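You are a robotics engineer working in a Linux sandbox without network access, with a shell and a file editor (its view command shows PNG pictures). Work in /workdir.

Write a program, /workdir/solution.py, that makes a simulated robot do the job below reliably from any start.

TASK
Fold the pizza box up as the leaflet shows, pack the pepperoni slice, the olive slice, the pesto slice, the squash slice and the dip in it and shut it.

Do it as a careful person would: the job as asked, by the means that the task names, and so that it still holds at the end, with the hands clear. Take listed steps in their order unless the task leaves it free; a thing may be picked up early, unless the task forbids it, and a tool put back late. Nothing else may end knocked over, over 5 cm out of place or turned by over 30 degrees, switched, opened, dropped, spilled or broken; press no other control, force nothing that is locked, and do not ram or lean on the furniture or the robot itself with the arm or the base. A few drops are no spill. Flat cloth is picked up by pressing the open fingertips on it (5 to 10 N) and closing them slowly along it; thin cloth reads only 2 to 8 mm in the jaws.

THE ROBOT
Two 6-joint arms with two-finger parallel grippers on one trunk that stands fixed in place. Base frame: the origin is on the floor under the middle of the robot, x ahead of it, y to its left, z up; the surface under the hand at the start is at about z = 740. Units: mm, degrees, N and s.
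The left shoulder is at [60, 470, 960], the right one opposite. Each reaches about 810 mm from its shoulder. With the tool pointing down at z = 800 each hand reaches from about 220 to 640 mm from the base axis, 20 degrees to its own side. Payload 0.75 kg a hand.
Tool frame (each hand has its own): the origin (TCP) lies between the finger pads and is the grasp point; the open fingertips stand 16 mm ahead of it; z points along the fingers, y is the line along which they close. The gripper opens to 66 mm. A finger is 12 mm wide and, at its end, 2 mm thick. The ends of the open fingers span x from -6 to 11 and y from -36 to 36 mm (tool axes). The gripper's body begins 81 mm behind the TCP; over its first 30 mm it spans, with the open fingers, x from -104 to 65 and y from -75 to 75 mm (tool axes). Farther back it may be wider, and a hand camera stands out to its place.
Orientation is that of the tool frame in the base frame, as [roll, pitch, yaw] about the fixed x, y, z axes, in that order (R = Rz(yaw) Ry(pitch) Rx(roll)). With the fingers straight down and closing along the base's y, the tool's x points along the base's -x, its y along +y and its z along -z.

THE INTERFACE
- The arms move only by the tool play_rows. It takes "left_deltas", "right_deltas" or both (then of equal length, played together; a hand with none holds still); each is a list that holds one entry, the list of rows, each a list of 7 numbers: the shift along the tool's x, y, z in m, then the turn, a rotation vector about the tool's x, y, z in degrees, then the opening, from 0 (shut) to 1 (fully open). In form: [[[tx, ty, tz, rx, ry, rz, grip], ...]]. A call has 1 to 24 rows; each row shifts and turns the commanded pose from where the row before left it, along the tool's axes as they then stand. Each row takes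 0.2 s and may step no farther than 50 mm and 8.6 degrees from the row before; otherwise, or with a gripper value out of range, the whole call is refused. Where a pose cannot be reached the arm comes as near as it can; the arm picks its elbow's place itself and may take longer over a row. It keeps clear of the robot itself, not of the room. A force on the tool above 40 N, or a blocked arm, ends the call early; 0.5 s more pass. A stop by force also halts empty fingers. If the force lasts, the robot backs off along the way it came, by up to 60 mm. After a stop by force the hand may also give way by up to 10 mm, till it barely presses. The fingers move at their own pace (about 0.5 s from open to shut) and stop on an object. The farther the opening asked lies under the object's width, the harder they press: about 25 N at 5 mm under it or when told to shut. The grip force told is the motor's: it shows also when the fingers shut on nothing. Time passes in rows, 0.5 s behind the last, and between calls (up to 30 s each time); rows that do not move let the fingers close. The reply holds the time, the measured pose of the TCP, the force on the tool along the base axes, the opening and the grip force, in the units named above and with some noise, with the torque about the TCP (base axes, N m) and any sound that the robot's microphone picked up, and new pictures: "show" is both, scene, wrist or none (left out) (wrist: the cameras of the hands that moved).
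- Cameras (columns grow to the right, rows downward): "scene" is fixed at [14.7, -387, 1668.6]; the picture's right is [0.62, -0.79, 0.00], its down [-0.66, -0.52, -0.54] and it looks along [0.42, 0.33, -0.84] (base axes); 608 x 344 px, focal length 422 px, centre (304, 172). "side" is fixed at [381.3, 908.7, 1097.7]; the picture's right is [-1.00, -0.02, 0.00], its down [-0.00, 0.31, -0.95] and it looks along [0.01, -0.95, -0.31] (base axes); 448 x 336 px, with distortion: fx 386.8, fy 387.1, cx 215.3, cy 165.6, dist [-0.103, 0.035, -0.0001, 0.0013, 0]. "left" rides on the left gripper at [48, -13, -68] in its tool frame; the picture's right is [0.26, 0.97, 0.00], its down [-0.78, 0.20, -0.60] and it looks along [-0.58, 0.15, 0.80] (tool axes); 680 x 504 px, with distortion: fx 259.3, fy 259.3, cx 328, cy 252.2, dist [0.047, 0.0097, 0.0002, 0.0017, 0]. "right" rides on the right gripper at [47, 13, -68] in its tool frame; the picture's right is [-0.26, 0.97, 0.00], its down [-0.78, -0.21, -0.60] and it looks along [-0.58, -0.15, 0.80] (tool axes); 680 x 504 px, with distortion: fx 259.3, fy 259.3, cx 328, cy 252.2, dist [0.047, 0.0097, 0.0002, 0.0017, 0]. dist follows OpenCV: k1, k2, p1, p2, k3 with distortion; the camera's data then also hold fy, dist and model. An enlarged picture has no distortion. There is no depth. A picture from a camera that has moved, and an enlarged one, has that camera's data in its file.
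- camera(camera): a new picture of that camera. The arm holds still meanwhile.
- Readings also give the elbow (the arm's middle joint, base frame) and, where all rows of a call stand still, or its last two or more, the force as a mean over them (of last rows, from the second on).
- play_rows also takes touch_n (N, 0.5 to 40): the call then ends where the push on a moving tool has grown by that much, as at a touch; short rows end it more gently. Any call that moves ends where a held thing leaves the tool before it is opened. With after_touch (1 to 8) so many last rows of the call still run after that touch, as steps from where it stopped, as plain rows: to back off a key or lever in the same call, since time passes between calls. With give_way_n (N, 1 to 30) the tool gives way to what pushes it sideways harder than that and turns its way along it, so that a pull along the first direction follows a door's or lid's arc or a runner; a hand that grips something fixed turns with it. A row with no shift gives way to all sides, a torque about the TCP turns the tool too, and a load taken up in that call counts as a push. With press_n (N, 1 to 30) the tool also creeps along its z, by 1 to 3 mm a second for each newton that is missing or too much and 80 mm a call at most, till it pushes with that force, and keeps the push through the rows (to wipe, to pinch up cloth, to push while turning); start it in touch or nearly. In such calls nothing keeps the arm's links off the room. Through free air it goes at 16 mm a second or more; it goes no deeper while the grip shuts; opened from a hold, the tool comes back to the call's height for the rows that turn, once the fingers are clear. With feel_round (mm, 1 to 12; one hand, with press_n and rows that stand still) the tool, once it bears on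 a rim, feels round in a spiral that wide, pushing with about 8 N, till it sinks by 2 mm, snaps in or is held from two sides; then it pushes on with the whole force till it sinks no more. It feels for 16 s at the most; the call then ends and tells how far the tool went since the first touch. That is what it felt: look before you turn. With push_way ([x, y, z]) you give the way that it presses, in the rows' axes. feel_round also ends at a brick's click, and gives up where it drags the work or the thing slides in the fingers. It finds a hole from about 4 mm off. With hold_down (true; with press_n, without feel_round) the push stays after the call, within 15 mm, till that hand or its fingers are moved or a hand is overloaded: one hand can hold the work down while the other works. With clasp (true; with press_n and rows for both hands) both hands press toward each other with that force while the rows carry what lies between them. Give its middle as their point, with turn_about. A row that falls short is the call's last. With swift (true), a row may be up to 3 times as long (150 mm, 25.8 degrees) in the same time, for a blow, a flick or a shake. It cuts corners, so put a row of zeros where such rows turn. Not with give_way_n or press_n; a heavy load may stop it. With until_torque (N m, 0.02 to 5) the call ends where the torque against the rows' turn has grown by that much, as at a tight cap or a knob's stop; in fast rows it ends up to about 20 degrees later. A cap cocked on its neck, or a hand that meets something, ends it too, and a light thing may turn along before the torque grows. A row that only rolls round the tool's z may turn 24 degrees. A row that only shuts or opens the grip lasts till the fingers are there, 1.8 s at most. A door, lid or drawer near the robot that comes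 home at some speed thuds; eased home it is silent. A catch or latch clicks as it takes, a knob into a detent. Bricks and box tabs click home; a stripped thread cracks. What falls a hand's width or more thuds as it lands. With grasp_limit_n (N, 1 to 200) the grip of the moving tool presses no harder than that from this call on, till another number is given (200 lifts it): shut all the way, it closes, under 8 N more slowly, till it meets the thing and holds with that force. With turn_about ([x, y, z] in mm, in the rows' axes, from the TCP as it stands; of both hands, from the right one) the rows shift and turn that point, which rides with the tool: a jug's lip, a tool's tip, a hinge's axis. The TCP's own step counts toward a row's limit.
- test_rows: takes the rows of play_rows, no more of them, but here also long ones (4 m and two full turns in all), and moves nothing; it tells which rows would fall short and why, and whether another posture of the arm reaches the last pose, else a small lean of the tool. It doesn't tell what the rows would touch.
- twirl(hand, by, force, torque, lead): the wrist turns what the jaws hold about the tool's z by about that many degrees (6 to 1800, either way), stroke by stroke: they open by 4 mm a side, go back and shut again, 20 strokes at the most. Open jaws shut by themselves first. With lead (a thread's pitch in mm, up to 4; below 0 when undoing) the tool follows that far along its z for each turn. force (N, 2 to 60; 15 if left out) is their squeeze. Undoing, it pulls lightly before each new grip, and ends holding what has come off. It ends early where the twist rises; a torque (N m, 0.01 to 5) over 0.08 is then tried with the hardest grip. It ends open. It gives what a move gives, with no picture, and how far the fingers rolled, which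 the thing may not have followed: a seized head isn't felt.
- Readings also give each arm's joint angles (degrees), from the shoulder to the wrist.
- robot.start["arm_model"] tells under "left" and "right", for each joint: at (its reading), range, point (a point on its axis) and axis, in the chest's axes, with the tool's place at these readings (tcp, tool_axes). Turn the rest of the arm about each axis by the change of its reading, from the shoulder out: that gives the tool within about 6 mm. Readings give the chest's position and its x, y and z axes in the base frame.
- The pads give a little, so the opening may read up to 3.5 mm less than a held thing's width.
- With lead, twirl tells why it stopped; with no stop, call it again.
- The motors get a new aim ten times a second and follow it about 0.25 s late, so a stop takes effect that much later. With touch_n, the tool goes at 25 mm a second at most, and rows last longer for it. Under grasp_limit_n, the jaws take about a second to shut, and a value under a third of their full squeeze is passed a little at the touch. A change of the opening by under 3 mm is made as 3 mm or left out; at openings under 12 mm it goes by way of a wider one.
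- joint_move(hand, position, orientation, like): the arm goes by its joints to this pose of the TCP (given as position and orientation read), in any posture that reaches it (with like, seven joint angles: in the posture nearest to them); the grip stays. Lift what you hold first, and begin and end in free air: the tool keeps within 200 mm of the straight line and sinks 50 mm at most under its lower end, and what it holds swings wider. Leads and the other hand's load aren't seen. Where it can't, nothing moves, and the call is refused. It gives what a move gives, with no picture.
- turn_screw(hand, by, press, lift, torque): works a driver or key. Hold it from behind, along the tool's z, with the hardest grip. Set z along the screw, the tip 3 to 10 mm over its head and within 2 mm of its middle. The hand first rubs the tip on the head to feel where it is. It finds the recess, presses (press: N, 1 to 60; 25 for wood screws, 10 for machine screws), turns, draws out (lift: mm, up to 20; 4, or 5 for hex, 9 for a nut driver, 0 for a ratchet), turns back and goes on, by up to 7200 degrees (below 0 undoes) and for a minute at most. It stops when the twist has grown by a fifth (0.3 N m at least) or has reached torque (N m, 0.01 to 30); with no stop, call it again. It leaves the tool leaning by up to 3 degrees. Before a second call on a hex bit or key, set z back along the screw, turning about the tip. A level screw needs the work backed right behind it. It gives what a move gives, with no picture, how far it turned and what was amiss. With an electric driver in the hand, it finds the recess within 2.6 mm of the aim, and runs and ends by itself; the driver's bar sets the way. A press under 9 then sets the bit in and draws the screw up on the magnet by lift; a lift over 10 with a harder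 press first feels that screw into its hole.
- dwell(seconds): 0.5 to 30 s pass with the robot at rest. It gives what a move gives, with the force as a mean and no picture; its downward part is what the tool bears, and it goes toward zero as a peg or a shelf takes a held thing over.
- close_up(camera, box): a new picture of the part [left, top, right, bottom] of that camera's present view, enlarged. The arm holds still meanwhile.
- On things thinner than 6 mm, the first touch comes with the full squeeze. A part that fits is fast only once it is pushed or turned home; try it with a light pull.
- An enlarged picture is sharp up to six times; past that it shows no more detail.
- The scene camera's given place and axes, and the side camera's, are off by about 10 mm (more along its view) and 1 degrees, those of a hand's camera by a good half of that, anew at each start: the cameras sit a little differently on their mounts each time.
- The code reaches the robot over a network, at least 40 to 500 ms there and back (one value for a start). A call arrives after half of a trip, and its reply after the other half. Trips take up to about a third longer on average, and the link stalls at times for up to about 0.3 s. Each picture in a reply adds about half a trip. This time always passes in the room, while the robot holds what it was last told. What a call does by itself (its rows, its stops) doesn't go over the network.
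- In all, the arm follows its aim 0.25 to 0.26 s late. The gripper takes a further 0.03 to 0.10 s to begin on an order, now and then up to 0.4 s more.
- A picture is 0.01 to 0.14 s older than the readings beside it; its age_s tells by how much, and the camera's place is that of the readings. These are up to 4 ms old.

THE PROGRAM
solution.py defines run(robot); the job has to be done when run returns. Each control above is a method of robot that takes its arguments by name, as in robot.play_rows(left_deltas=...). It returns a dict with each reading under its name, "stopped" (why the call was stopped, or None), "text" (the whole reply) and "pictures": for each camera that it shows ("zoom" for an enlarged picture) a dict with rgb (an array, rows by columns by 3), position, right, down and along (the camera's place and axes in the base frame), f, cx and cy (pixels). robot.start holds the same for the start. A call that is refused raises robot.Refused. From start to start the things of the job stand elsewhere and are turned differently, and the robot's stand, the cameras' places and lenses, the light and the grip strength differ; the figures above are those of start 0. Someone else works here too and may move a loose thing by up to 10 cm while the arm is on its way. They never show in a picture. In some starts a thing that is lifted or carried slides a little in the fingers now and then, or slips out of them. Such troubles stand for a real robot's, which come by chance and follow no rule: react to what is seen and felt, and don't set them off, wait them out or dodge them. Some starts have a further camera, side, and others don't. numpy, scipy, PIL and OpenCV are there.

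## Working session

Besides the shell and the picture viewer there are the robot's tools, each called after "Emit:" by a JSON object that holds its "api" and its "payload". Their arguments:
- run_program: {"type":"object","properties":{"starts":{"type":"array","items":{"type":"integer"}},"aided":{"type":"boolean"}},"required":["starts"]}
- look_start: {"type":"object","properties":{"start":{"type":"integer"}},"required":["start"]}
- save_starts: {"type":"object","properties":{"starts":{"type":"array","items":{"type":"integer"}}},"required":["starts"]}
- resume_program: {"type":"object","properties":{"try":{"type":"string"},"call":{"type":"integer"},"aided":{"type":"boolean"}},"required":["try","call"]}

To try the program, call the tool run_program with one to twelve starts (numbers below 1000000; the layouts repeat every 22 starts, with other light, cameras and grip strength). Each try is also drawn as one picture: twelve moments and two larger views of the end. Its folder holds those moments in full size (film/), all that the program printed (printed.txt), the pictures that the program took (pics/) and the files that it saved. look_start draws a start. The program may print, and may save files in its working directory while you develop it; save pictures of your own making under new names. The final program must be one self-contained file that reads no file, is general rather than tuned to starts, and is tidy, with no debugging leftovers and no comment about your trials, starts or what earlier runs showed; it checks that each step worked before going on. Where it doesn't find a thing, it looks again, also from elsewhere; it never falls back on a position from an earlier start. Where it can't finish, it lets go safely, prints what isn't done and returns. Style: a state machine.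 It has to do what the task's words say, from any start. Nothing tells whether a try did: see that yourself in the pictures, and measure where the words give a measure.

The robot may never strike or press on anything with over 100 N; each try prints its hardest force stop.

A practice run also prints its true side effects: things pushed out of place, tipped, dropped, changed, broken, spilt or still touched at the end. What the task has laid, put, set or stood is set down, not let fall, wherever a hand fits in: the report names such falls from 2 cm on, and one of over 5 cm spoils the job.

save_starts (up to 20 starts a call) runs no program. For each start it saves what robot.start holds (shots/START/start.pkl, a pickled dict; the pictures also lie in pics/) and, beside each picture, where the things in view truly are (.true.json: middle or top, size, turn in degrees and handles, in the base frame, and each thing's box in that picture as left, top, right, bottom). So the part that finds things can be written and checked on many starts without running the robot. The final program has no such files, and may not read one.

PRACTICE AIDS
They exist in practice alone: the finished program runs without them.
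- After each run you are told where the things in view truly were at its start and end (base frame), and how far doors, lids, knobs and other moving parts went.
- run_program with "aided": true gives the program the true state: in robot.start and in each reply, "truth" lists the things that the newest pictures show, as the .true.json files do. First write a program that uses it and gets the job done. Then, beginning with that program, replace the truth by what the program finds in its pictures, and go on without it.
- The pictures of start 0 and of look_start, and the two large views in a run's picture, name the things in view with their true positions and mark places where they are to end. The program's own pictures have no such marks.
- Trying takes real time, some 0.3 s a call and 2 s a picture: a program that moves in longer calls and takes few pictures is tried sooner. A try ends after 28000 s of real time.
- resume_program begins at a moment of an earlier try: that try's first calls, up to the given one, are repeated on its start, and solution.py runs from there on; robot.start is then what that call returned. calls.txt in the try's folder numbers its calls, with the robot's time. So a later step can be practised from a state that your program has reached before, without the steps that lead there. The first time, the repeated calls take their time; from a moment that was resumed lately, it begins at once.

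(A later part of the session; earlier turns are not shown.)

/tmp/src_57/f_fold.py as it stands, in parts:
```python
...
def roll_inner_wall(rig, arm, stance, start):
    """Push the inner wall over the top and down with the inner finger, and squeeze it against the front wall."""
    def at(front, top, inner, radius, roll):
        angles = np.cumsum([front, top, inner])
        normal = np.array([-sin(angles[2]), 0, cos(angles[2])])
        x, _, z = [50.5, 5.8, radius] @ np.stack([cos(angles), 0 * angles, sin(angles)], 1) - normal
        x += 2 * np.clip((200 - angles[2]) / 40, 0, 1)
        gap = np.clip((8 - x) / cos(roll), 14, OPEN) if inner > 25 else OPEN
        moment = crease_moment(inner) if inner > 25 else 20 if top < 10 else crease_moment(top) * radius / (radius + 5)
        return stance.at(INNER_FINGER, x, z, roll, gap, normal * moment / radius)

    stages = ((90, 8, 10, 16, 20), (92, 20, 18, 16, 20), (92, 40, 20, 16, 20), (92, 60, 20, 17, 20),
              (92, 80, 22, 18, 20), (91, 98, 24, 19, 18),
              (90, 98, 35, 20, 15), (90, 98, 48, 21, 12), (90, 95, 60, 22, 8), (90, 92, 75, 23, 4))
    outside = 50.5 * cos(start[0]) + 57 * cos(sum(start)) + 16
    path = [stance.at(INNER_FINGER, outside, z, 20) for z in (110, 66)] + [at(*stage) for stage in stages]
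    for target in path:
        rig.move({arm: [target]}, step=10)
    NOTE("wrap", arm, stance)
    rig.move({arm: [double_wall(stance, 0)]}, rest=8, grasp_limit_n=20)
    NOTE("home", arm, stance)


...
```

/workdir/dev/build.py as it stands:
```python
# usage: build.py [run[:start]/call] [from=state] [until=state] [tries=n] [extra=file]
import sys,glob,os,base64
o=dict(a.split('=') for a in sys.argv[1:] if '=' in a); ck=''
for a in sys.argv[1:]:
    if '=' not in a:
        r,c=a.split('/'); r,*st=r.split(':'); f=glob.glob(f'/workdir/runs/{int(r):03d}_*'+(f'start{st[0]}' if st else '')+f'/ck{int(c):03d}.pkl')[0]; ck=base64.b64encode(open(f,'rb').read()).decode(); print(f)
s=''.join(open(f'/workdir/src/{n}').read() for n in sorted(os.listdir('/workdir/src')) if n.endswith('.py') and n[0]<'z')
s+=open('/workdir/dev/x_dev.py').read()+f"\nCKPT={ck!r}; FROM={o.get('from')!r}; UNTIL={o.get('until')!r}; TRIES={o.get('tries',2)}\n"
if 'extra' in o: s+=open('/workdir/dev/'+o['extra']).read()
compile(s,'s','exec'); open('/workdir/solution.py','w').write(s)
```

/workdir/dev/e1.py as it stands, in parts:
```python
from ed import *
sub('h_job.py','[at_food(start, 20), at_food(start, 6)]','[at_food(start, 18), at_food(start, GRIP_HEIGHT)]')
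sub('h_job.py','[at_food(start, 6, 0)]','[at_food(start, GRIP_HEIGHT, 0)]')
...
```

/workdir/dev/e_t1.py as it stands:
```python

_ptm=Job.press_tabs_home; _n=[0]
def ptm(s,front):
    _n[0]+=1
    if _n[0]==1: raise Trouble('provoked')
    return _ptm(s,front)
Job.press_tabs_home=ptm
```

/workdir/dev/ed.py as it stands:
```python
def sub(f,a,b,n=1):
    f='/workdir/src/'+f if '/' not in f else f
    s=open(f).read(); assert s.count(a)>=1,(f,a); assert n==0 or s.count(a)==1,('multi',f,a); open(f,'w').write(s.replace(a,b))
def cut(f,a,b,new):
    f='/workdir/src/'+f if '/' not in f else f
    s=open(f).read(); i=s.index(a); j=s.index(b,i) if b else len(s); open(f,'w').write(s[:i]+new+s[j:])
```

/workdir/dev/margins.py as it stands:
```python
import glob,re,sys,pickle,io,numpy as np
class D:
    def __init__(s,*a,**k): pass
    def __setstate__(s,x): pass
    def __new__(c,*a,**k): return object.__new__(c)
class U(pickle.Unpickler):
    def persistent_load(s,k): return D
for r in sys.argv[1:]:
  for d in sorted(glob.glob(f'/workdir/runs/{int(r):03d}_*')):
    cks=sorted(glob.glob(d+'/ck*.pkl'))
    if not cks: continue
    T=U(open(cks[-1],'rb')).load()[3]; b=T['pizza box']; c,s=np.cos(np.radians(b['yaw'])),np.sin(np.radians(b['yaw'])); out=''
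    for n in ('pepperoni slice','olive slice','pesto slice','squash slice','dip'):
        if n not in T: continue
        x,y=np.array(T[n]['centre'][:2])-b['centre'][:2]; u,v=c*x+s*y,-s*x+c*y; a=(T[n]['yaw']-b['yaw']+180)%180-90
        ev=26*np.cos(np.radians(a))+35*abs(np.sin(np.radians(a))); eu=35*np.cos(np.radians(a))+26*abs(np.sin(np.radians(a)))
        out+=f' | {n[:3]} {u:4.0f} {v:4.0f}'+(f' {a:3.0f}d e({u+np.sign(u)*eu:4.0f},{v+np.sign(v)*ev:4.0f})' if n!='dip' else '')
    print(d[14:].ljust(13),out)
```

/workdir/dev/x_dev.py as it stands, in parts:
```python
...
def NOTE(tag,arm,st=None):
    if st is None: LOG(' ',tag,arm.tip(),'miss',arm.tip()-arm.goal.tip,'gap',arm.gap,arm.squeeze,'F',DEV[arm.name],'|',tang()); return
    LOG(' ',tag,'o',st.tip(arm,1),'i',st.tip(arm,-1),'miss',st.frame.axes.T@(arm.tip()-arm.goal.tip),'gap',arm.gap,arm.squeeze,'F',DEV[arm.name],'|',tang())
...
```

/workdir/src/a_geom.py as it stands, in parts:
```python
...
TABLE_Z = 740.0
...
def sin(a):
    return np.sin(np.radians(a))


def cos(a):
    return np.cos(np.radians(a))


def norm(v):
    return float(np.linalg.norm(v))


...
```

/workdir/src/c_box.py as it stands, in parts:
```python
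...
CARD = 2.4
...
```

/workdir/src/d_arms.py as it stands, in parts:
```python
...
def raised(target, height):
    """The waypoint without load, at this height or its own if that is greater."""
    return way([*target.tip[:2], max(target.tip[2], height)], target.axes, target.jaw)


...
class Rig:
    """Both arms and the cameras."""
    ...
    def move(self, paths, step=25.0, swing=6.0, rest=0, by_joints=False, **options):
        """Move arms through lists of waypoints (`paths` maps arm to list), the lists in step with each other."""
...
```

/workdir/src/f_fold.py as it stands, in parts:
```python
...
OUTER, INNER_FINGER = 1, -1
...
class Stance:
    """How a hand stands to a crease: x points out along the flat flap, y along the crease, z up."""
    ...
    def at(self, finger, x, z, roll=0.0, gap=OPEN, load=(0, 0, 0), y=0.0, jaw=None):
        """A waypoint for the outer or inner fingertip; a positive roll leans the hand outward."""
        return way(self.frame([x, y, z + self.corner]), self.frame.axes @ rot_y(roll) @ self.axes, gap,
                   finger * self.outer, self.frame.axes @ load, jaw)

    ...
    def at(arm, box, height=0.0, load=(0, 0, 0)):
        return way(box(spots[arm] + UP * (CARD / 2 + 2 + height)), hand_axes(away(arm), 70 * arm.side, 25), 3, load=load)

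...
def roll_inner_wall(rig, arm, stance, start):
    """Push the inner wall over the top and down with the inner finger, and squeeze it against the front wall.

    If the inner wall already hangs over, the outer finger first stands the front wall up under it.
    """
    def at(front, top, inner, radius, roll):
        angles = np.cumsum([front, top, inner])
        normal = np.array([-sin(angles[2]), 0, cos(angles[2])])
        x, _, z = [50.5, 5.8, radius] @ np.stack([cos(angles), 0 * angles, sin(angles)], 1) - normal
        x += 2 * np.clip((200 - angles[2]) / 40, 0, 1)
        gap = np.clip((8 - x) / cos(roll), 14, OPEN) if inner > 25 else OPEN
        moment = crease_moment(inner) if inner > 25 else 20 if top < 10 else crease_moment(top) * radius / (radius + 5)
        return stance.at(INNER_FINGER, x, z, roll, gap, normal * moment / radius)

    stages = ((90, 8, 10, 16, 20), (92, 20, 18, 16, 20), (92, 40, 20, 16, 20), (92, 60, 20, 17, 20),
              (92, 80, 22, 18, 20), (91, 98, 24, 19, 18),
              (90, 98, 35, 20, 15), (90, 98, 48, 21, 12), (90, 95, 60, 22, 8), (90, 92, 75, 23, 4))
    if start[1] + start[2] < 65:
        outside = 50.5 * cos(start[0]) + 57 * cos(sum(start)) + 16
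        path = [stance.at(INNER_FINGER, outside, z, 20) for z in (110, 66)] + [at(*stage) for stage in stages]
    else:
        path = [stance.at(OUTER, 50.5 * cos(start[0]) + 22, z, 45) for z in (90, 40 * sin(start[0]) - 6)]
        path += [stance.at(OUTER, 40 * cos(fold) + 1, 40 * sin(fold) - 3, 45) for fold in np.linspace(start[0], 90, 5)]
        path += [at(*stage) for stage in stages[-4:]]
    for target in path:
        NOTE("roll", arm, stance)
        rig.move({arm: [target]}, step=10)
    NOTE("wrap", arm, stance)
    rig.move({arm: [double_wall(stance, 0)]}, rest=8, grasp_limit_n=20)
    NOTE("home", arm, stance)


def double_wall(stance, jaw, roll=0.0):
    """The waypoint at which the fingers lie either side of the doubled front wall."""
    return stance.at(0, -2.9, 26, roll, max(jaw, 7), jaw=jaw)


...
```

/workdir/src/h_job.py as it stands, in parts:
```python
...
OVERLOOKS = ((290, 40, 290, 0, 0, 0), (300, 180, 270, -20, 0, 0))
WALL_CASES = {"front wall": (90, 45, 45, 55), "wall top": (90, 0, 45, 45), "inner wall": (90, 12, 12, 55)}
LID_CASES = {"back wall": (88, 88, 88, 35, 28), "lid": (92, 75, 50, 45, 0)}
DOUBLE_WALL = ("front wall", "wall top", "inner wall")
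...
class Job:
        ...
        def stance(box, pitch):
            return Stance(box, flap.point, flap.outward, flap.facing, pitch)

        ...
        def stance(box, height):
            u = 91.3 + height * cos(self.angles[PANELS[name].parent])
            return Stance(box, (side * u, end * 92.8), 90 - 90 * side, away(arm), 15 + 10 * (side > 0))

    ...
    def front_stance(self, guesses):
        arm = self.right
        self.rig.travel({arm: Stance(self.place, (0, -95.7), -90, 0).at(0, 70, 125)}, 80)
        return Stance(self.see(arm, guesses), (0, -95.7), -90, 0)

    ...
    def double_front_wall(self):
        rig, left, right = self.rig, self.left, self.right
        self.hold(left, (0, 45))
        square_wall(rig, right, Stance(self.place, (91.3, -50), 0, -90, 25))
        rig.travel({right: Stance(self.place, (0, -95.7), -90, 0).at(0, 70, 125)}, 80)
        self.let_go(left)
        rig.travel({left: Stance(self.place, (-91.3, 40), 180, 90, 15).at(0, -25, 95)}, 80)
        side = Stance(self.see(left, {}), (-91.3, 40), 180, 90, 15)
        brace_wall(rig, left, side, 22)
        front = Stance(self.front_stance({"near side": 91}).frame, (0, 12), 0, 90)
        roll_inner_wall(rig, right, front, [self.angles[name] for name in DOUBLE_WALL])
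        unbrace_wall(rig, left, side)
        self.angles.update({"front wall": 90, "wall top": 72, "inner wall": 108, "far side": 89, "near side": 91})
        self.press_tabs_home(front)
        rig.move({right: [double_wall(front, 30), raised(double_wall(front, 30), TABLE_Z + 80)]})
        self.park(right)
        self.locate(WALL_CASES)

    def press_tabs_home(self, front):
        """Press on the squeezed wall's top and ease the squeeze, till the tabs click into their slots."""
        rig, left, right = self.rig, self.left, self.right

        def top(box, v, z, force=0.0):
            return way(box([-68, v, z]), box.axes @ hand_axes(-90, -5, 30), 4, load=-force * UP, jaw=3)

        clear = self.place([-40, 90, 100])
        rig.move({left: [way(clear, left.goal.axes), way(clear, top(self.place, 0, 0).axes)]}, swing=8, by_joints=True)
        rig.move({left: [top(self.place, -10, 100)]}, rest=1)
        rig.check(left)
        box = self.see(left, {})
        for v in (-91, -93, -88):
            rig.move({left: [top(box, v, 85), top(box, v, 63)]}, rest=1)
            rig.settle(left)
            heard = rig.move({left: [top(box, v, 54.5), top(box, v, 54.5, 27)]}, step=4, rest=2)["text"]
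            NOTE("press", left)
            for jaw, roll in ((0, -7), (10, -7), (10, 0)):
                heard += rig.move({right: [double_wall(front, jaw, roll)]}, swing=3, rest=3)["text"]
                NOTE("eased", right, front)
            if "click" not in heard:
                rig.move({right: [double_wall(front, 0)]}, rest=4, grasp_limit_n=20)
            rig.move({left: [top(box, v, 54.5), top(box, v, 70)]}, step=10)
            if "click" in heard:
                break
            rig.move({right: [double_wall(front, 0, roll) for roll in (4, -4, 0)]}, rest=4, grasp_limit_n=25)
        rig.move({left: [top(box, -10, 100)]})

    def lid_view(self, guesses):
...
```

```bash
cd /workdir
sed -e 's/ nbe=[0-9.]*//; s/ fbe=[0-9.]*//' runs/072_start204/log.txt | awk -F'[][]' '$2>=212' | cut -c1-215
```

```text
[212]   home o [ 3.3  2.9 28.7] i [-3.6  3.  28.7] miss [2.7 2.9 2.7] gap 6.9 19.1 F [-3. -6.  7.] | iw=109.3 fs=88.4 wt=70.8 ns=91.7 fw=89.9 ffe=89.9 nfe=89.6
[213]   TROUBLE [('tuck_inner_wall', 1474), ('double_front_wall', 1494)] Trouble('provoked')
[213] END tuck the inner wall in False iw=109.6 fs=88.5 wt=70.5 ns=91.6 fw=90 ffe=89.6 nfe=89.6 ([400.0, 72.0], 2.0, 0)
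[213] STATE tuck the inner wall in t=475
[220]  see l 333 355 [395.4  68.2] 1.1 ns=91 nfe=92 fs=82 ffe=88 iw=-2 wt=54 fw=52 | T ([400.0, 68.0], 2.0, 0) fbe=80.9 nbe=81.4 wt=41.5
[224]   square o [-0.1 -0.3 26.6] i [-60.2  -0.4  26.6] miss [ 1.3 -0.4 -3.4] gap 60.1 1.9 F [18. 16. -8.] | iw=62.2 fs=91.7 wt=41.5 ns=81.9 fw=40.3 ffe=88.6
[229]  see l 112 140 [393.9  68. ] 0.9 ns=83 nfe=92 fs=82 ffe=88 iw=-2 wt=54 fw=52 | T ([399.0, 68.0], 2.0, 0) fbe=80.9 nbe=81.4 iw=62.2 wt=41.5 ns=81.9 fw=40.3 ffe=88.1 nfe=88.2
[232]   brace o [ 2.1 -1.7  7.9] i [-51.6  -0.9   1.6] miss [ 1.9 -1.3  0.4] gap 54.1 3.3 F [ 0.  0. 24.] | iw=62.2 wt=41.5 ns=91.7 fw=40.4 ffe=88 nfe=88.7
[234]  see r 55 71 [388.1  57.2] 1.0 ns=91 nfe=92 fs=82 ffe=88 iw=-1 wt=55 fw=52 | T ([398.0, 69.0], 1.0, 0) fbe=80.9 nbe=81.4 iw=62.2 wt=41.5 ns=91.7 fw=40.4 ffe=88 nfe=88.7
[234]   roll o [ 91.6  -4.2 126.5] i [ 26.3  -4.2 126.6] miss [0.1 1.8 1.3] gap 65.3 0.0 F [ 8.  7. -3.] | iw=62.2 wt=41.5 ns=91.7 fw=40.4 ffe=88 nfe=88.7
[235]   roll o [94.6 -1.1 86.2] i [ 33.1  -1.2 108.1] miss [ 0.8 -1.2 -1.6] gap 65.3 0.0 F [12. 10. -5.] | iw=62.2 wt=41.5 ns=91.7 fw=40.4 ffe=88 nfe=88.7
[236]   roll o [92.3 -1.1 44.9] i [31.  -1.2 67.4] miss [-1.5 -1.2  1.4] gap 65.3 0.1 F [1. 1. 5.] | iw=62.2 wt=41.5 ns=91.7 fw=40.4 ffe=88 nfe=88.7
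[237]   roll o [56.2 -5.  49.4] i [-5.2 -5.3 71.5] miss [-2.7 -5.2 -0. ] gap 65.3 0.1 F [-10.  -8.   2.] | iw=62.2 wt=41.5 ns=91.7 fw=40.4 ffe=88 nfe=88.7
[238]   roll o [ 37.  -20.1  42. ] i [-24.6 -22.3  63.7] miss [-13.4 -21.2  -4.6] gap 65.3 0.2 F [-7. -9.  3.] | iw=62.2 wt=41.5 ns=91.7 fw=40.4 ffe=88 nfe=88.7
[239]   roll o [ 40.1 -15.7  32.8] i [-21.6 -17.   54.1] miss [ -4.5 -16.3  -8.5] gap 65.3 0.1 F [-9. -9.  2.] | iw=62.2 wt=41.5 ns=91.7 fw=40.4 ffe=88 nfe=88.7
[240]   roll o [43.  -9.1 25.3] i [-18.9  -9.5  46. ] miss [ 3.2 -9.3 -9.6] gap 65.3 0.0 F [-9. -9.  4.] | iw=62.2 wt=41.5 ns=91.7 fw=40.4 ffe=88 nfe=88.7
[241]   roll o [45.3 -3.8 18. ] i [-16.5  -3.4  39.1] miss [ 8.3 -3.6 -8.1] gap 65.3 0.1 F [-6. -6.  4.] | iw=62.2 wt=41.5 ns=91.7 fw=40.4 ffe=88 nfe=88.7
[242]   roll o [50.2 -0.6 13.1] i [-12.6   0.2  32.2] miss [10.5 -0.2 -7.2] gap 65.7 0.4 F [-9. -9.  3.] | iw=62.3 wt=40.7 ns=91.7 fw=37.4 ffe=88 nfe=88.7
[243]   roll o [36.   6.  16.2] i [ 1.2  7.1 23.7] miss [ 25.2   6.5 -13. ] gap 35.6 0.0 F [-10. -10.   4.] | iw=60.3 wt=39 ns=91.7 fw=29 ffe=88 nfe=88.7
[244]   roll o [35.   6.6 16.5] i [ 7.3  6.5 21. ] miss [ 26.3   6.6 -11.3] gap 28.1 7.5 F [-12. -13.   4.] | iw=58.4 wt=33.3 ns=91.7 fw=29.9 ffe=88 nfe=88.7
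[245]   roll o [34.1  6.8 19.3] i [ 7.8  6.4 21.7] miss [25.   6.6 -8.3] gap 26.4 13.7 F [-14. -18.   6.] | iw=56.5 wt=33.5 ns=91.7 fw=33.3 ffe=88 nfe=88.7
[246]   TEXT ['stopped in row 1 (right hand): the held thing left the tool; the commanded pose is now the measured one'] [([417.5, -49.6, 781.0], [0.6, 0.6, 0.5], 18.8)]
[246]   TROUBLE [('tuck_inner_wall', 1474), ('double_front_wall', 1491), ('roll_inner_wall', 987), ('move', 601)] Trouble('a move was cut short: stopped in row 1 (right hand): the held thing left the tool; the comma
[246] END tuck the inner wall in False iw=43 fs=80.3 wt=30.4 ns=91.7 fw=41.5 ffe=88 nfe=88.7 ([400.0, 69.0], 2.0, 0)
[246] STATE tuck the inner wall in t=540
[253]  see l 347 365 [401.4  41.3] -1.6 ns=91 nfe=92 fs=82 ffe=88 iw=-2 wt=76 fw=35 | T ([405.0, 42.0], -1.0, 0) nbe=81.5 iw=49.1 wt=32.1
[257]   square o [-0.9 -0.9 28.6] i [-61.6  -1.2  28.4] miss [ 0.3 -1.  -1.5] gap 60.7 2.2 F [20. 15. -8.] | iw=49.2 fs=91.7 wt=32.1 ns=81.7 fw=40.3 ffe=88.7
[262]  see l 112 142 [398.8  41.9] -1.8 ns=83 nfe=92 fs=82 ffe=88 iw=-2 wt=76 fw=35 | T ([405.0, 42.0], -1.0, 0) fbe=81 nbe=81.5 iw=49.2 wt=32.1 ns=81.7 fw=40.3 ffe=88.1 nfe=88.6
[265]   brace o [ 2.1 -0.8  7.7] i [-52.6  -0.3   1.2] miss [ 1.5 -0.6  0.1] gap 55.1 6.5 F [-5.  6. 25.] | iw=49.3 wt=32.1 ns=91.7 fw=40.4 ffe=88 nfe=88.6
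[267]  see r 68 73 [402.   40.4] -1.8 ns=91 nfe=92 fs=82 ffe=88 iw=0 wt=78 fw=38 | T ([403.0, 43.0], -1.0, 0) fbe=81 nbe=81.5 iw=49.3 wt=32.1 ns=91.7 fw=40.4 ffe=88 nfe=88.6
[267]   roll o [102.9 -16.1 125.1] i [ 36.9 -16.1 125.1] miss [ 1.5 -0.6 -0.4] gap 66.0 0.0 F [11. 12. -1.] | iw=49.3 wt=32.1 ns=91.7 fw=40.4 ffe=88 nfe=88.6
[268]   roll o [62.9  0.4 91.4] i [ 15.8   0.  137.6] miss [0.9 0.2 1.2] gap 66.0 0.0 F [1. 0. 4.] | iw=49.3 wt=32.1 ns=91.7 fw=40.4 ffe=88 nfe=88.6
[269]   roll o [60.7  0.1 20.5] i [14.3  0.2 67.4] miss [-0.9  0.2  1.9] gap 66.0 0.5 F [-3. -2.  5.] | iw=61.9 wt=38.5 ns=91.7 fw=29.2 ffe=88 nfe=88.6
[270]   roll o [33.9 -1.6 21.3] i [-13.1  -1.3  67.7] miss [ 1.3 -1.5 -0.5] gap 66.0 0.1 F [-9. -6.  4.] | iw=62.2 wt=39.5 ns=91.7 fw=40.2 ffe=88 nfe=88.6
[271]   roll o [28.7 -0.2 25.4] i [-18.4   0.3  71.7] miss [ 2.3  0.  -2.9] gap 66.0 0.4 F [-1. -2. -6.] | iw=62.2 fs=80.3 wt=39.5 ns=91.7 fw=43.4 ffe=88 nfe=88.6
[272]   roll o [22.4  0.7 30.2] i [-24.8   1.4  76.3] miss [ 3.7  1.  -3. ] gap 66.0 0.1 F [ 1. -1. -6.] | iw=62.2 fs=80.3 wt=39.5 ns=91.7 fw=54.6 ffe=88 nfe=88.8
[273]   roll o [13.9  1.2 35.4] i [-33.1   1.6  81.7] miss [ 3.7  1.4 -0.8] gap 66.0 0.4 F [-8. -8.  2.] | iw=60.3 fs=80.3 wt=39.4 ns=91.7 fw=69.4 ffe=89.2 nfe=89.1
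[274]   roll o [ 6.6  1.8 37.1] i [-40.4   2.1  83.4] miss [ 5.4  2.  -0.1] gap 66.0 0.3 F [ -9. -10.   5.] | iw=57.3 fs=80.3 wt=37.3 ns=91.7 fw=80.9 ffe=98.4 nfe=89.4
[275]   roll o [13.5  4.7 37.3] i [-19.2   5.7  46.7] miss [3.7 5.2 9.1] gap 34.0 11.9 F [-6. -0. 13.] | iw=93 fs=90 wt=27.1 ns=91.7 fw=73 ffe=89.1 nfe=89.5
[276]   roll o [13.2  4.9 38.5] i [-18.9   5.7  45.9] miss [ 2.3  5.3 12.2] gap 33.0 16.2 F [-8. -1. 14.] | iw=102.1 fs=90.1 wt=18.2 ns=91.7 fw=74.3 ffe=88.9 nfe=89.5
[277]   roll o [12.5  5.2 40. ] i [-19.7   5.9  45.3] miss [ 0.4  5.5 13.9] gap 32.7 18.3 F [-8. -2. 16.] | iw=108.6 fs=90.2 wt=11.9 ns=91.7 fw=75.7 ffe=89.1 nfe=89.5
[278]   wrap o [12.9  5.2 41.8] i [-19.7   5.9  45. ] miss [-1.4  5.5 16. ] gap 32.7 19.7 F [-7. -3. 15.] | iw=109.4 fs=90.3 wt=11.4 ns=91.7 fw=76.2 ffe=89.3 nfe=89.5
[279]   home o [ 0.9  4.1 32.9] i [-5.7  4.2 32.9] miss [0.5 4.1 6.9] gap 6.6 19.2 F [3. 1. 7.] | iw=120.4 fs=88 wt=59.1 ns=91.7 fw=90.4 ffe=90 nfe=89.9
[284]  see l 80 107 [399.5  40.6] -2.4 ns=91 nfe=92 fs=89 ffe=88 iw=108 wt=72 fw=91 | T ([405.0, 43.0], -2.0, 0) nbe=81.5 iw=120.5 fs=88.1 wt=59.1 ns=91.6 fw=90.4 ffe=90 nfe=90
[289]   press [326.2 -47.4 795.3] miss [-1.2  0.5 -1. ] gap 0.0 0.0 F [  5. -14.  30.] | iw=115.5 fs=88.3 wt=64.4 ns=91.4 fw=90.5 ffe=90 nfe=90
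[290]   eased o [ 2.4  4.9 32.2] i [-5.4  4.9 31.2] miss [1.4 4.9 5.7] gap 7.9 20.5 F [ -8. -10.   6.] | iw=102.1 fs=88.8 wt=78.3 ns=91.4 fw=90.5 ffe=90 nfe=90
[291]   TEXT ['heard: click, click'] [([414.0, -41.4, 784.9], [-5.8, -7.6, 2.8], 10.2)]
[291]   eased o [ 3.2 -0.1 28.5] i [-6.9 -0.  27.2] miss [ 1.  -0.1  1.9] gap 10.2 0.3 F [-6. -8.  3.] | iw=92.1 fs=89.1 wt=88.3 ns=91.4 fw=90.5 ffe=90 nfe=90
[292]   eased o [ 1.4  0.2 26.4] i [-8.5  0.2 26.4] miss [-0.7  0.2  0.4] gap 9.9 0.3 F [12. 14. -6.] | iw=90 fs=89.3 wt=90.5 ns=91.4 fw=90.5 ffe=90 nfe=90
[299]  see l 310 318 [400.4  42.9] -2.3 ns=91 nfe=92 fs=89 ffe=88 iw=75 wt=12 fw=89 | T ([404.0, 44.0], -2.0, 0) fbe=81 nbe=81.5 wt=89.4
[299] END tuck the inner wall in True iw=89.8 fs=89.3 wt=89.4 ns=91.4 fw=89.5 ffe=89.6 nfe=89.6 ([404.0, 44.0], -2.0, 0)
```

```bash
cd /workdir/dev; python3 - <<'E'
from ed import *
cut('f_fold.py','''    if start[1] + start[2] < 65:''','''        rig.move({arm: [target]}, step=10)''','''    outside = 50.5 * cos(start[0]) + 57 * cos(sum(start)) + 16
    path = [stance.at(INNER_FINGER, outside, z, 20) for z in (110, 66)] + [at(*stage) for stage in stages]
    for target in path:
''')
sub('f_fold.py','''    """Push the inner wall over the top and down with the inner finger, and squeeze it against the front wall.

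    If the inner wall already hangs over, the outer finger first stands the front wall up under it.
    """
''','''    """Push the inner wall over the top and down with the inner finger, and squeeze it against the front wall."""
''')
sub('f_fold.py','''def double_wall(stance''','''def reroll_inner_wall(rig, arm, stance, start):
    """With the inner wall already hanging over, stand the front wall up with the outer finger and close on both."""
    rig.move({arm: [stance.at(OUTER, 50.5 * cos(start) + 26, z, 45) for z in (90, 40 * sin(start) - 10)]}, step=15)
    rig.move({arm: [stance.at(OUTER, 38 * cos(fold) + 1, 38 * sin(fold) - 4, 45, load=(-fold / 30, 0, 0))
                    for fold in np.linspace(start, 90, 6)]}, step=8, rest=2)
    NOTE("stood", arm, stance)
    for z, roll, gap in ((32, 34, 50), (30, 24, 38), (28, 15, 28), (26, 5, 16)):
        rig.move({arm: [stance.at(OUTER, CARD / 2, z, roll, gap, (-3, 0, -2))]}, swing=4, rest=1, grasp_limit_n=20)
        NOTE("reroll", arm, stance)
    rig.move({arm: [double_wall(stance, 0)]}, rest=8)
    NOTE("home", arm, stance)


def double_wall(stance''')
sub('h_job.py','''        front = Stance(self.front_stance({"near side": 91}).frame, (0, 12), 0, 90)
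        roll_inner_wall(rig, right, front, [self.angles[name] for name in DOUBLE_WALL])
''','''        if sum(self.angles[name] for name in DOUBLE_WALL) > 85:
            front = Stance(self.place, (12, -95.7), -90, 0)
            reroll_inner_wall(rig, right, front, min(self.angles["front wall"], 40))
        else:
            front = Stance(self.front_stance({"near side": 91}).frame, (0, 12), 0, 90)
            roll_inner_wall(rig, right, front, [self.angles[name] for name in DOUBLE_WALL])
''')
sub('h_job.py','''WALL_CASES = {"front wall": (90, 45, 45, 55), "wall top": (90, 0, 45, 45), "inner wall": (90, 12, 12, 55)}''','''WALL_CASES = {"front wall": (90, 42, 42, 40), "wall top": (90, 0, 45, 40), "inner wall": (90, 12, 12, 60)}''')
E
sed -n '/^def roll_inner_wall/,/^def square_wall/p' ../src/f_fold.py; grep -h "END raise the front" -B1 ../runs/0{65,67,69,71}_*/log.txt | grep " see " | sed -e 's/|.*//' -e 's/.*\(iw=\)/\1/' | tr '\n' ';'
python3 build.py 71:204/187 tries=3 until="inner wall" extra=e_t1.py
```

```text
def roll_inner_wall(rig, arm, stance, start):
    """Push the inner wall over the top and down with the inner finger, and squeeze it against the front wall."""
    def at(front, top, inner, radius, roll):
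        angles = np.cumsum([front, top, inner])
        normal = np.array([-sin(angles[2]), 0, cos(angles[2])])
        x, _, z = [50.5, 5.8, radius] @ np.stack([cos(angles), 0 * angles, sin(angles)], 1) - normal
        x += 2 * np.clip((200 - angles[2]) / 40, 0, 1)
        gap = np.clip((8 - x) / cos(roll), 14, OPEN) if inner > 25 else OPEN
        moment = crease_moment(inner) if inner > 25 else 20 if top < 10 else crease_moment(top) * radius / (radius + 5)
        return stance.at(INNER_FINGER, x, z, roll, gap, normal * moment / radius)

    stages = ((90, 8, 10, 16, 20), (92, 20, 18, 16, 20), (92, 40, 20, 16, 20), (92, 60, 20, 17, 20),
              (92, 80, 22, 18, 20), (91, 98, 24, 19, 18),
              (90, 98, 35, 20, 15), (90, 98, 48, 21, 12), (90, 95, 60, 22, 8), (90, 92, 75, 23, 4))
    outside = 50.5 * cos(start[0]) + 57 * cos(sum(start)) + 16
    path = [stance.at(INNER_FINGER, outside, z, 20) for z in (110, 66)] + [at(*stage) for stage in stages]
    for target in path:
        rig.move({arm: [target]}, step=10)
    NOTE("wrap", arm, stance)
    rig.move({arm: [double_wall(stance, 0)]}, rest=8, grasp_limit_n=20)
    NOTE("home", arm, stance)


def reroll_inner_wall(rig, arm, stance, start):
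    """With the inner wall already hanging over, stand the front wall up with the outer finger and close on both."""
    rig.move({arm: [stance.at(OUTER, 50.5 * cos(start) + 26, z, 45) for z in (90, 40 * sin(start) - 10)]}, step=15)
    rig.move({arm: [stance.at(OUTER, 38 * cos(fold) + 1, 38 * sin(fold) - 4, 45, load=(-fold / 30, 0, 0))
                    for fold in np.linspace(start, 90, 6)]}, step=8, rest=2)
    NOTE("stood", arm, stance)
    for z, roll, gap in ((32, 34, 50), (30, 24, 38), (28, 15, 28), (26, 5, 16)):
        rig.move({arm: [stance.at(OUTER, CARD / 2, z, roll, gap, (-3, 0, -2))]}, swing=4, rest=1, grasp_limit_n=20)
        NOTE("reroll", arm, stance)
    rig.move({arm: [double_wall(stance, 0)]}, rest=8)
    NOTE("home", arm, stance)


def double_wall(stance, jaw, roll=0.0):
    """The waypoint at which the fingers lie either side of the doubled front wall."""
    return stance.at(0, -2.9, 26, roll, max(jaw, 7), jaw=jaw)


def square_wall(rig, arm, stance):
iw=13 wt=0 fw=43 ;iw=14 wt=0 fw=44 ;iw=13 wt=1 fw=43 ;iw=13 wt=2 fw=42 ;iw=13 wt=1 fw=44 ;iw=13 wt=1 fw=44 ;iw=14 wt=-1 fw=45 ;iw=10 wt=6 fw=41 ;iw=20 wt=1 fw=44 ;iw=17 wt=-1 fw=44 ;iw=15 wt=1 fw=43 ;iw=17 wt=-1 fw=43 ;iw=13 wt=2 fw=43 ;iw=11 wt=1 fw=45 ;iw=15 wt=0 fw=43 ;iw=14 wt=2 fw=44 ;iw=15 wt=1 fw=43 ;iw=17 wt=-0 fw=43 ;iw=14 wt=1 fw=44 ;iw=21 wt=0 ;iw=13 wt=1 fw=43 ;iw=16 wt=-2 fw=44 ;iw=15 wt=-1 fw=44 ;iw=14 wt=0 fw=43 ;/workdir/runs/071_start204/ck187.pkl
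```

Emit:
{"api": "resume_program", "payload": {"try": "071_start204", "call": 187, "aided": true}}

```text
start 204: the program ran to its end; ended at 581 s after 72 calls; force stops 0; side effects: none; picture: runs/073_start204/film.png
truly, at the start (base frame, mm): pizza box middle [366.0, 38.0, 741.0], turned 2.0 degrees; pepperoni slice middle [312.0, -312.0, 759.0], turned -89.0 degrees; pizza box inside top [366.0, 39.0, 742.0], turned 2.0 degrees; olive slice middle [317.0, -402.0, 759.0], turned -88.0 degrees; pesto slice middle [419.0, -306.0, 759.0], turned -84.0 degrees; squash slice middle [425.0, -396.0, 759.0], turned -88.0 degrees; dip middle [524.0, -345.0, 760.0], turned -87.0 degrees; pizza box left front ear middle [254.0, -88.0, 741.0], turned to -0.0 degrees (shut 90.0, open 0.0); pizza box left side middle [249.0, 34.0, 741.0], turned to 0.0 degrees (shut 90.0, open 0.0); pizza box front wall middle [370.0, -83.0, 741.0], turned to -0.0 degrees (shut 90.0, open 0.0); pizza box wall top middle [371.0, -111.0, 741.0], turned to -0.0 degrees (shut 90.0, open 0.0); pizza box inner wall middle [372.0, -139.0, 741.0], turned to 0.0 degrees (shut 90.0, open 0.0); serving board middle [419.0, -351.0, 745.0], turned -87.0 degrees; pizza box left back ear middle [246.0, 154.0, 741.0], turned to 0.0 degrees (shut 90.0, open 0.0); pizza box right front ear middle [486.0, -80.0, 741.0], turned to -0.0 degrees (shut 90.0, open 0.0); pizza box right side middle [482.0, 42.0, 741.0], turned to 0.0 degrees (shut 90.0, open 0.0)
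truly, at the end (base frame, mm): pizza box middle [399.0, 77.0, 741.0], turned 2.0 degrees; pepperoni slice middle [312.0, -312.0, 759.0], turned -89.0 degrees; pizza box inside top [399.0, 78.0, 743.0], turned 2.0 degrees; olive slice middle [317.0, -402.0, 759.0], turned -88.0 degrees; pesto slice middle [419.0, -306.0, 759.0], turned -84.0 degrees; squash slice middle [425.0, -396.0, 759.0], turned -88.0 degrees; dip middle [524.0, -345.0, 760.0], turned -87.0 degrees; pizza box left lid wing middle [283.0, 314.0, 741.0], turned to 0.1 degrees (shut 90.0, open 0.0); pizza box lid middle [391.0, 314.0, 741.0], turned to 0.0 degrees (shut 90.0, open 0.0); serving board middle [419.0, -351.0, 745.0], turned -87.0 degrees; pizza box lid flap middle [387.0, 426.0, 741.0], turned to 0.0 degrees (shut 90.0, open 0.0); pizza box left back ear middle [332.0, 171.0, 767.0], turned to 81.4 degrees (shut 90.0, open 0.0); pizza box back wall middle [395.0, 198.0, 741.0], turned to -0.0 degrees (shut 90.0, open 0.0); pizza box right lid wing middle [498.0, 322.0, 741.0], turned to 0.0 degrees (shut 90.0, open 0.0); pizza box right back ear middle [460.0, 176.0, 767.0], turned to 80.9 degrees (shut 90.0, open 0.0); pizza box left side middle [308.0, 74.0, 767.0], turned to 89.4 degrees (shut 90.0, open 0.0)
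truly, parts that move: pizza box left front ear turns from 90 (shut) to 0 (open) degrees: -0 at the start, -0 to 91.1 on the way, 89.6 at the end; pizza box left side turns from 90 (shut) to 0 (open) degrees: 0 at the start, 0 to 91.7 on the way, 89.4 at the end; pizza box front wall turns from 90 (shut) to 0 (open) degrees: -0 at the start, -0 to 90.7 on the way, 89.4 at the end; pizza box wall top turns from 90 (shut) to 0 (open) degrees: -0 at the start, -0 to 91.2 on the way, 90 at the end; pizza box inner wall turns from 90 (shut) to 0 (open) degrees: 0 at the start, 0 to 115.3 on the way, 89.2 at the end; pizza box left back ear turns from 90 (shut) to 0 (open) degrees: 0 at the start, 0 to 81.4 on the way, 81.4 at the end; pizza box right front ear turns from 90 (shut) to 0 (open) degrees: -0 at the start, -0 to 107.6 on the way, 89.6 at the end; pizza box right side turns from 90 (shut) to 0 (open) degrees: 0 at the start, 0 to 91.7 on the way, 89.4 at the end
tuck the inner wall in: provoked
calls 259 fbe=80.9 nbe=81.4 iw=89.2 fs=89.4 wt=90 ns=89.4 fw=89.4 ffe=89.6 nfe=89.6
```

```bash
cd /workdir; sed -e 's/ nbe=[0-9.]*//; s/ fbe=[0-9.]*//' runs/073_start204/log.txt | awk -F'[][]' '$2>=200' | cut -c1-200
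```

```text
[211]   wrap o [13.6  2.1 27.7] i [-7.8  2.5 29.3] miss [4.9 2.3 1.1] gap 21.4 3.8 F [-11.  -6.   2.] | iw=93.4 fs=88.4 wt=77.3 ns=91.5 fw=89.1 ffe=89.7 nfe=89.6
[212]   home o [ 3.3  1.8 29.2] i [-7.3  1.9 29.2] miss [0.9 1.8 3.2] gap 10.6 17.6 F [-14. -18.   4.] | iw=97.3 fs=88.4 wt=73.7 ns=91.5 fw=90.5 ffe=91.3 nfe=90
[213]   TROUBLE [('tuck_inner_wall', 1478), ('double_front_wall', 1502)] Trouble('provoked')
[213] END tuck the inner wall in False iw=109.5 fs=88.5 wt=70.6 ns=88.5 fw=89.9 ffe=89.7 nfe=89.6 ([401.0, 75.0], 2.0, 0)
[213] STATE tuck the inner wall in t=475
[220]  see l 326 349 [395.9  71.5] 0.9 ns=91 nfe=92 fs=82 ffe=88 iw=-1 wt=53 fw=52 | T ([400.0, 72.0], 1.0, 0) fbe=80.9 nbe=81.4 ns=82
[224]   square o [-0.2  1.5 27.8] i [-61.3   1.2  27.5] miss [ 0.7  1.3 -2.3] gap 61.1 1.8 F [21. 19. -8.] | iw=59.7 fs=91.7 wt=42.7 ns=81.9 fw=40.5 ffe=88.6
[229]  see l 112 139 [393.8  71.9] 0.8 ns=83 nfe=92 fs=82 ffe=88 iw=-1 wt=53 fw=52 | T ([400.0, 72.0], 1.0, 0) fbe=80.9 nbe=81.4 iw=59.7 wt=42.7 ns=81.9 fw=40.5 ffe=88.1 nfe=88.1
[232]   brace o [ 2.  -1.4  7.9] i [-52.1  -0.7   1.3] miss [ 1.6 -1.1  0.3] gap 54.5 3.7 F [-6.  5. 22.] | iw=59.7 wt=42.7 ns=91.7 fw=40.7 ffe=88 nfe=88.7
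[234]   stood o [ 1.7 -2.7 33.2] i [-44.   -2.5  78.5] miss [ 1.2 -2.6 -1.4] gap 64.4 2.1 F [-11. -16.   5.] | iw=53.2 fs=81.5 wt=36.4 ns=91.7 fw=90.5 ffe=107.6 nfe=90
[235]   reroll o [ 1.4 -0.7 31. ] i [-40.8  -0.8  59.3] miss [-0.2 -0.7 -0.8] gap 50.8 1.3 F [-10. -14.   5.] | iw=53.2 fs=81.5 wt=36.4 ns=91.7 fw=90.5 ffe=107.5 nfe=90
[236]   reroll o [ 0.6  0.6 35.5] i [-35.5   0.5  51.9] miss [-1.3  0.6  6. ] gap 39.6 4.6 F [-13. -18.  12.] | iw=63.1 fs=83.2 wt=32.7 ns=91.7 fw=90.6 ffe=107.2 nfe=90.1
[237]   reroll o [ 0.5  2.4 31.1] i [-26.    2.4  38.2] miss [-0.4  2.4  3. ] gap 27.4 3.6 F [-11. -18.   8.] | iw=80.1 fs=85.5 wt=48.5 ns=91.7 fw=90.5 ffe=92.8 nfe=90.1
[238]   reroll o [ 0.5  3.  30.6] i [-16.6   3.   32.3] miss [-1.3  3.   4.8] gap 17.2 7.5 F [-12. -20.   9.] | iw=100.3 fs=86.7 wt=53.1 ns=91.7 fw=90.5 ffe=91.6 nfe=90.1
[239]   home o [ 0.6  3.6 29.4] i [-6.3  3.6 29.4] miss [0.1 3.6 3.4] gap 6.9 19.4 F [4. 4. 7.] | iw=115.1 fs=88.3 wt=64.7 ns=91.7 fw=90.2 ffe=89.7 nfe=89.7
[244]  see l 87 110 [394.2  73.1] 1.5 ns=91 nfe=92 fs=89 ffe=88 iw=108 wt=72 fw=91 | T ([399.0, 76.0], 2.0, 0) nbe=81.4 iw=115.3 fs=88.3 wt=64.6 ns=90.1 fw=90.3 ffe=89.8 nfe=89.8
[249]   press [328.  -20.5 794.9] miss [-0.5 -0.6 -1.1] gap 0.3 0.0 F [-0.  3. 27.] | iw=108.4 fs=88.6 wt=71.7 ns=89.4 fw=90.5 ffe=90 nfe=90
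[250]   TEXT ['heard: click, click'] [([412.8, -7.7, 786.4], [-2.8, -5.5, 3.9], 7.9)]
[250]   eased o [ 0.9  3.6 29. ] i [-6.9  3.6 28.1] miss [-0.1  3.6  2.5] gap 7.9 20.5 F [-3. -6.  4.] | iw=96.4 fs=89 wt=84.1 ns=89.4 fw=90.5 ffe=90 nfe=90
[251]   eased o [ 1.5  2.4 28.6] i [-8.7  2.5 27.4] miss [-0.7  2.5  2. ] gap 10.2 1.2 F [-4. -8.  4.] | iw=90.2 fs=89.2 wt=90.1 ns=89.4 fw=90.5 ffe=90 nfe=90.2
[252]   eased o [ 0.6 -0.2 26.1] i [-9.3 -0.2 26.1] miss [-1.4 -0.2  0.1] gap 9.9 0.1 F [15. 20. -6.] | iw=89.3 fs=89.4 wt=91.2 ns=89.4 fw=90.5 ffe=90 nfe=90
[259]  see l 313 327 [395.8  75. ] 1.4 ns=91 nfe=92 fs=89 ffe=86 iw=90 wt=65 fw=90 | T ([399.0, 77.0], 2.0, 0) fbe=80.9 nbe=81.4 ns=89.4
[259] END tuck the inner wall in True iw=89.2 fs=89.4 wt=90 ns=89.4 fw=89.4 ffe=89.6 nfe=89.6 ([399.0, 77.0], 2.0, 0)
```

```bash
cd /workdir/dev; python3 - <<'E'
from ed import *
sub('h_job.py','''                break
            rig.move({right: [double_wall(front, 0, roll) for roll in (4, -4, 0)]}, rest=4, grasp_limit_n=25)
''','''                break
''')
sub('h_job.py','''        for v in (-91, -93, -88):
''','''        for v in (-91, -93, -88):
            if right.gap > 9:
                rig.move({right: [double_wall(front, 0, roll) for roll in (4, -4, 0)]}, rest=4, grasp_limit_n=25)
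                NOTE("wiggled", right, front)
''')
E
sed -n '/def press_tabs_home/,/def lid_view/p' ../src/h_job.py
python3 build.py 65:39/185 tries=3 until="inner wall"
```

```text
    def press_tabs_home(self, front):
        """Press on the squeezed wall's top and ease the squeeze, till the tabs click into their slots."""
        rig, left, right = self.rig, self.left, self.right

        def top(box, v, z, force=0.0):
            return way(box([-68, v, z]), box.axes @ hand_axes(-90, -5, 30), 4, load=-force * UP, jaw=3)

        clear = self.place([-40, 90, 100])
        rig.move({left: [way(clear, left.goal.axes), way(clear, top(self.place, 0, 0).axes)]}, swing=8, by_joints=True)
        rig.move({left: [top(self.place, -10, 100)]}, rest=1)
        rig.check(left)
        box = self.see(left, {})
        for v in (-91, -93, -88):
            if right.gap > 9:
                rig.move({right: [double_wall(front, 0, roll) for roll in (4, -4, 0)]}, rest=4, grasp_limit_n=25)
                NOTE("wiggled", right, front)
            rig.move({left: [top(box, v, 85), top(box, v, 63)]}, rest=1)
            rig.settle(left)
            heard = rig.move({left: [top(box, v, 54.5), top(box, v, 54.5, 27)]}, step=4, rest=2)["text"]
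            NOTE("press", left)
            for jaw, roll in ((0, -7), (10, -7), (10, 0)):
                heard += rig.move({right: [double_wall(front, jaw, roll)]}, swing=3, rest=3)["text"]
                NOTE("eased", right, front)
            if "click" not in heard:
                rig.move({right: [double_wall(front, 0)]}, rest=4, grasp_limit_n=20)
            rig.move({left: [top(box, v, 54.5), top(box, v, 70)]}, step=10)
            if "click" in heard:
                break
        rig.move({left: [top(box, -10, 100)]})

    def lid_view(self, guesses):
/workdir/runs/065_start39/ck185.pkl
```

Emit:
{"api": "resume_program", "payload": {"try": "065_start39", "call": 185, "aided": true}}

```text
start 39: the program ran to its end; ended at 489 s after 45 calls; force stops 0; side effects: none; picture: runs/074_start39/film.png
truly, at the start (base frame, mm): pizza box middle [467.0, 40.0, 741.0], turned 5.0 degrees; pepperoni slice middle [331.0, -249.0, 759.0], turned -101.0 degrees; pizza box inside top [467.0, 42.0, 742.0], turned 5.0 degrees; olive slice middle [317.0, -338.0, 759.0], turned -100.0 degrees; pesto slice middle [438.0, -266.0, 759.0], turned -96.0 degrees; squash slice middle [424.0, -355.0, 759.0], turned -100.0 degrees; dip middle [531.0, -327.0, 760.0], turned -99.0 degrees; pizza box left side middle [351.0, 31.0, 741.0], turned to 0.0 degrees (shut 90.0, open 0.0); pizza box left front ear middle [361.0, -91.0, 741.0], turned to -0.0 degrees (shut 90.0, open 0.0); pizza box front wall middle [476.0, -80.0, 741.0], turned to -0.0 degrees (shut 90.0, open 0.0); pizza box wall top middle [479.0, -108.0, 741.0], turned to -0.0 degrees (shut 90.0, open 0.0); pizza box left back ear middle [341.0, 151.0, 741.0], turned to 0.0 degrees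 (shut 90.0, open 0.0); serving board middle [428.0, -310.0, 745.0], turned -99.0 degrees; pizza box inner wall middle [481.0, -136.0, 741.0], turned to 0.0 degrees (shut 90.0, open 0.0); pizza box back wall middle [457.0, 161.0, 741.0], turned to -0.0 degrees (shut 90.0, open 0.0); pizza box right side middle [583.0, 49.0, 741.0], turned to 0.0 degrees (shut 90.0, open 0.0)
truly, at the end (base frame, mm): pizza box middle [390.0, 65.0, 741.0], turned 6.0 degrees; pepperoni slice middle [331.0, -249.0, 759.0], turned -101.0 degrees; pizza box inside top [390.0, 66.0, 743.0], turned 6.0 degrees; olive slice middle [317.0, -338.0, 759.0], turned -100.0 degrees; pesto slice middle [438.0, -266.0, 759.0], turned -96.0 degrees; squash slice middle [424.0, -355.0, 759.0], turned -100.0 degrees; dip middle [531.0, -327.0, 760.0], turned -99.0 degrees; pizza box lid middle [363.0, 301.0, 741.0], turned to 0.1 degrees (shut 90.0, open 0.0); pizza box left lid wing middle [256.0, 293.0, 741.0], turned to 0.0 degrees (shut 90.0, open 0.0); serving board middle [428.0, -310.0, 745.0], turned -99.0 degrees; pizza box lid flap middle [351.0, 412.0, 741.0], turned to 0.0 degrees (shut 90.0, open 0.0); pizza box right lid wing middle [470.0, 317.0, 741.0], turned to 0.1 degrees (shut 90.0, open 0.0); pizza box left back ear middle [316.0, 152.0, 767.0], turned to 86.1 degrees (shut 90.0, open 0.0); pizza box back wall middle [376.0, 185.0, 741.0], turned to -0.2 degrees (shut 90.0, open 0.0); pizza box right back ear middle [443.0, 166.0, 767.0], turned to 86.1 degrees (shut 90.0, open 0.0); pizza box left side middle [299.0, 55.0, 767.0], turned to 89.4 degrees (shut 90.0, open 0.0)
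truly, parts that move: pizza box left side turns from 90 (shut) to 0 (open) degrees: 0 at the start, 0 to 138.7 on the way, 89.4 at the end; pizza box left front ear turns from 90 (shut) to 0 (open) degrees: -0 at the start, -5.9 to 167.2 on the way, 89.6 at the end; pizza box front wall turns from 90 (shut) to 0 (open) degrees: -0 at the start, -0.1 to 90.6 on the way, 89.5 at the end; pizza box wall top turns from 90 (shut) to 0 (open) degrees: -0 at the start, -0.1 to 92 on the way, 92 at the end; pizza box left back ear turns from 90 (shut) to 0 (open) degrees: 0 at the start, -5.9 to 155.8 on the way, 86.1 at the end; pizza box inner wall turns from 90 (shut) to 0 (open) degrees: 0 at the start, 0 to 108.9 on the way, 87.1 at the end; pizza box back wall turns from 90 (shut) to 0 (open) degrees: -0 at the start, -0.2 to 0.1 on the way, -0.2 at the end; pizza box right side turns from 90 (shut) to 0 (open) degrees: 0 at the start, 0 to 136.2 on the way, 89.4 at the end
calls 230 nbe=86.1 fbe=86.1 iw=87.1 wt=92 ns=89.4 fs=89.4 fw=89.5 ffe=89.6 nfe=89.6
```

```bash
cd /workdir; sed -e 's/ nbe=[0-9.]*//; s/ fbe=[0-9.]*//' runs/074_start39/log.txt | awk -F'[][]' '$2>=200' | cut -c1-200; cd dev; cat > e_t2.py <<'E'

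_mv=Rig.move; _n=[0]
def mv(s,paths,**k):
    p=paths.get(s.left)
    if p and abs(norm(p[-1].load)-27)<.01 and not _n[0]:
        _n[0]=1; paths={s.left:[raised(p[-1],TABLE_Z+62)]}
    return _mv(s,paths,**k)
Rig.move=mv
E
python3 build.py 71:204/187 tries=3 until="inner wall" extra=e_t2.py
```

```text
[209]   wrap o [13.7  2.8 27. ] i [-8.   3.3 28.6] miss [4.8 3.1 0.4] gap 21.7 3.9 F [-10.  -6.   3.] | iw=93.4 wt=77.3 ns=91.5 fs=88.5 fw=89.1 ffe=89.6 nfe=89.6
[210]   home o [ 4.   2.1 28.4] i [-6.8  2.2 28.5] miss [1.5 2.2 2.5] gap 10.8 16.8 F [-10. -16.   6.] | iw=95.4 wt=75.4 ns=91.5 fs=88.4 fw=89.8 ffe=90.5 nfe=89.6
[215]  see l 78 104 [391.6  63.2] 5.3 ns=91 nfe=90 fs=88 ffe=87 iw=108 wt=72 fw=90 | T ([390.0, 65.0], 6.0, 0) nbe=86.1 iw=108.9 wt=71.3 ns=88.5 fs=88.5 fw=89.9 ffe=89.6 nfe=89.6
[220]   press [330.9 -35.3 796.7] miss [-1.4 -1.1 -0.5] gap 0.3 0.0 F [-7. 17. 33.] | iw=107 wt=73.2 ns=88.6 fs=88.6 fw=90 ffe=89.6 nfe=89.6
[221]   TEXT ['heard: click, click'] [([419.1, -14.2, 784.7], [-11.7, -18.2, 3.0], 7.7)]
[221]   eased o [ 2.1  2.5 28. ] i [-5.5  2.6 27.2] miss [1.2 2.5 1.6] gap 7.7 24.1 F [-12. -18.   3.] | iw=97 wt=83.5 ns=89 fs=89 fw=90.5 ffe=90 nfe=90
[222]   eased o [ 3.  -0.8 25.6] i [-6.7 -0.8 24.4] miss [ 1.  -0.8 -1. ] gap 9.8 0.7 F [-14. -20.   2.] | iw=89.3 wt=90.4 ns=89.3 fs=89.3 fw=90.5 ffe=90 nfe=90
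[223]   eased o [ 2.2 -1.6 27.4] i [-7.2 -1.5 27.4] miss [ 0.4 -1.6  1.4] gap 9.4 0.1 F [15. 19. -7.] | iw=87.2 wt=91.9 ns=89.4 fs=89.4 fw=90.5 ffe=90 nfe=90
[230]  see l 392 394 [393.3  65.8] 5.7 ns=91 nfe=90 fs=88 ffe=87 iw=74 wt=11 fw=89 | T ([390.0, 65.0], 6.0, 0) nbe=86.1 fbe=86.1 ns=89.4
[230] END tuck the inner wall in True iw=87.1 wt=92 ns=89.4 fs=89.4 fw=89.5 ffe=89.6 nfe=89.6 ([390.0, 65.0], 6.0, 0)
/workdir/runs/071_start204/ck187.pkl
```

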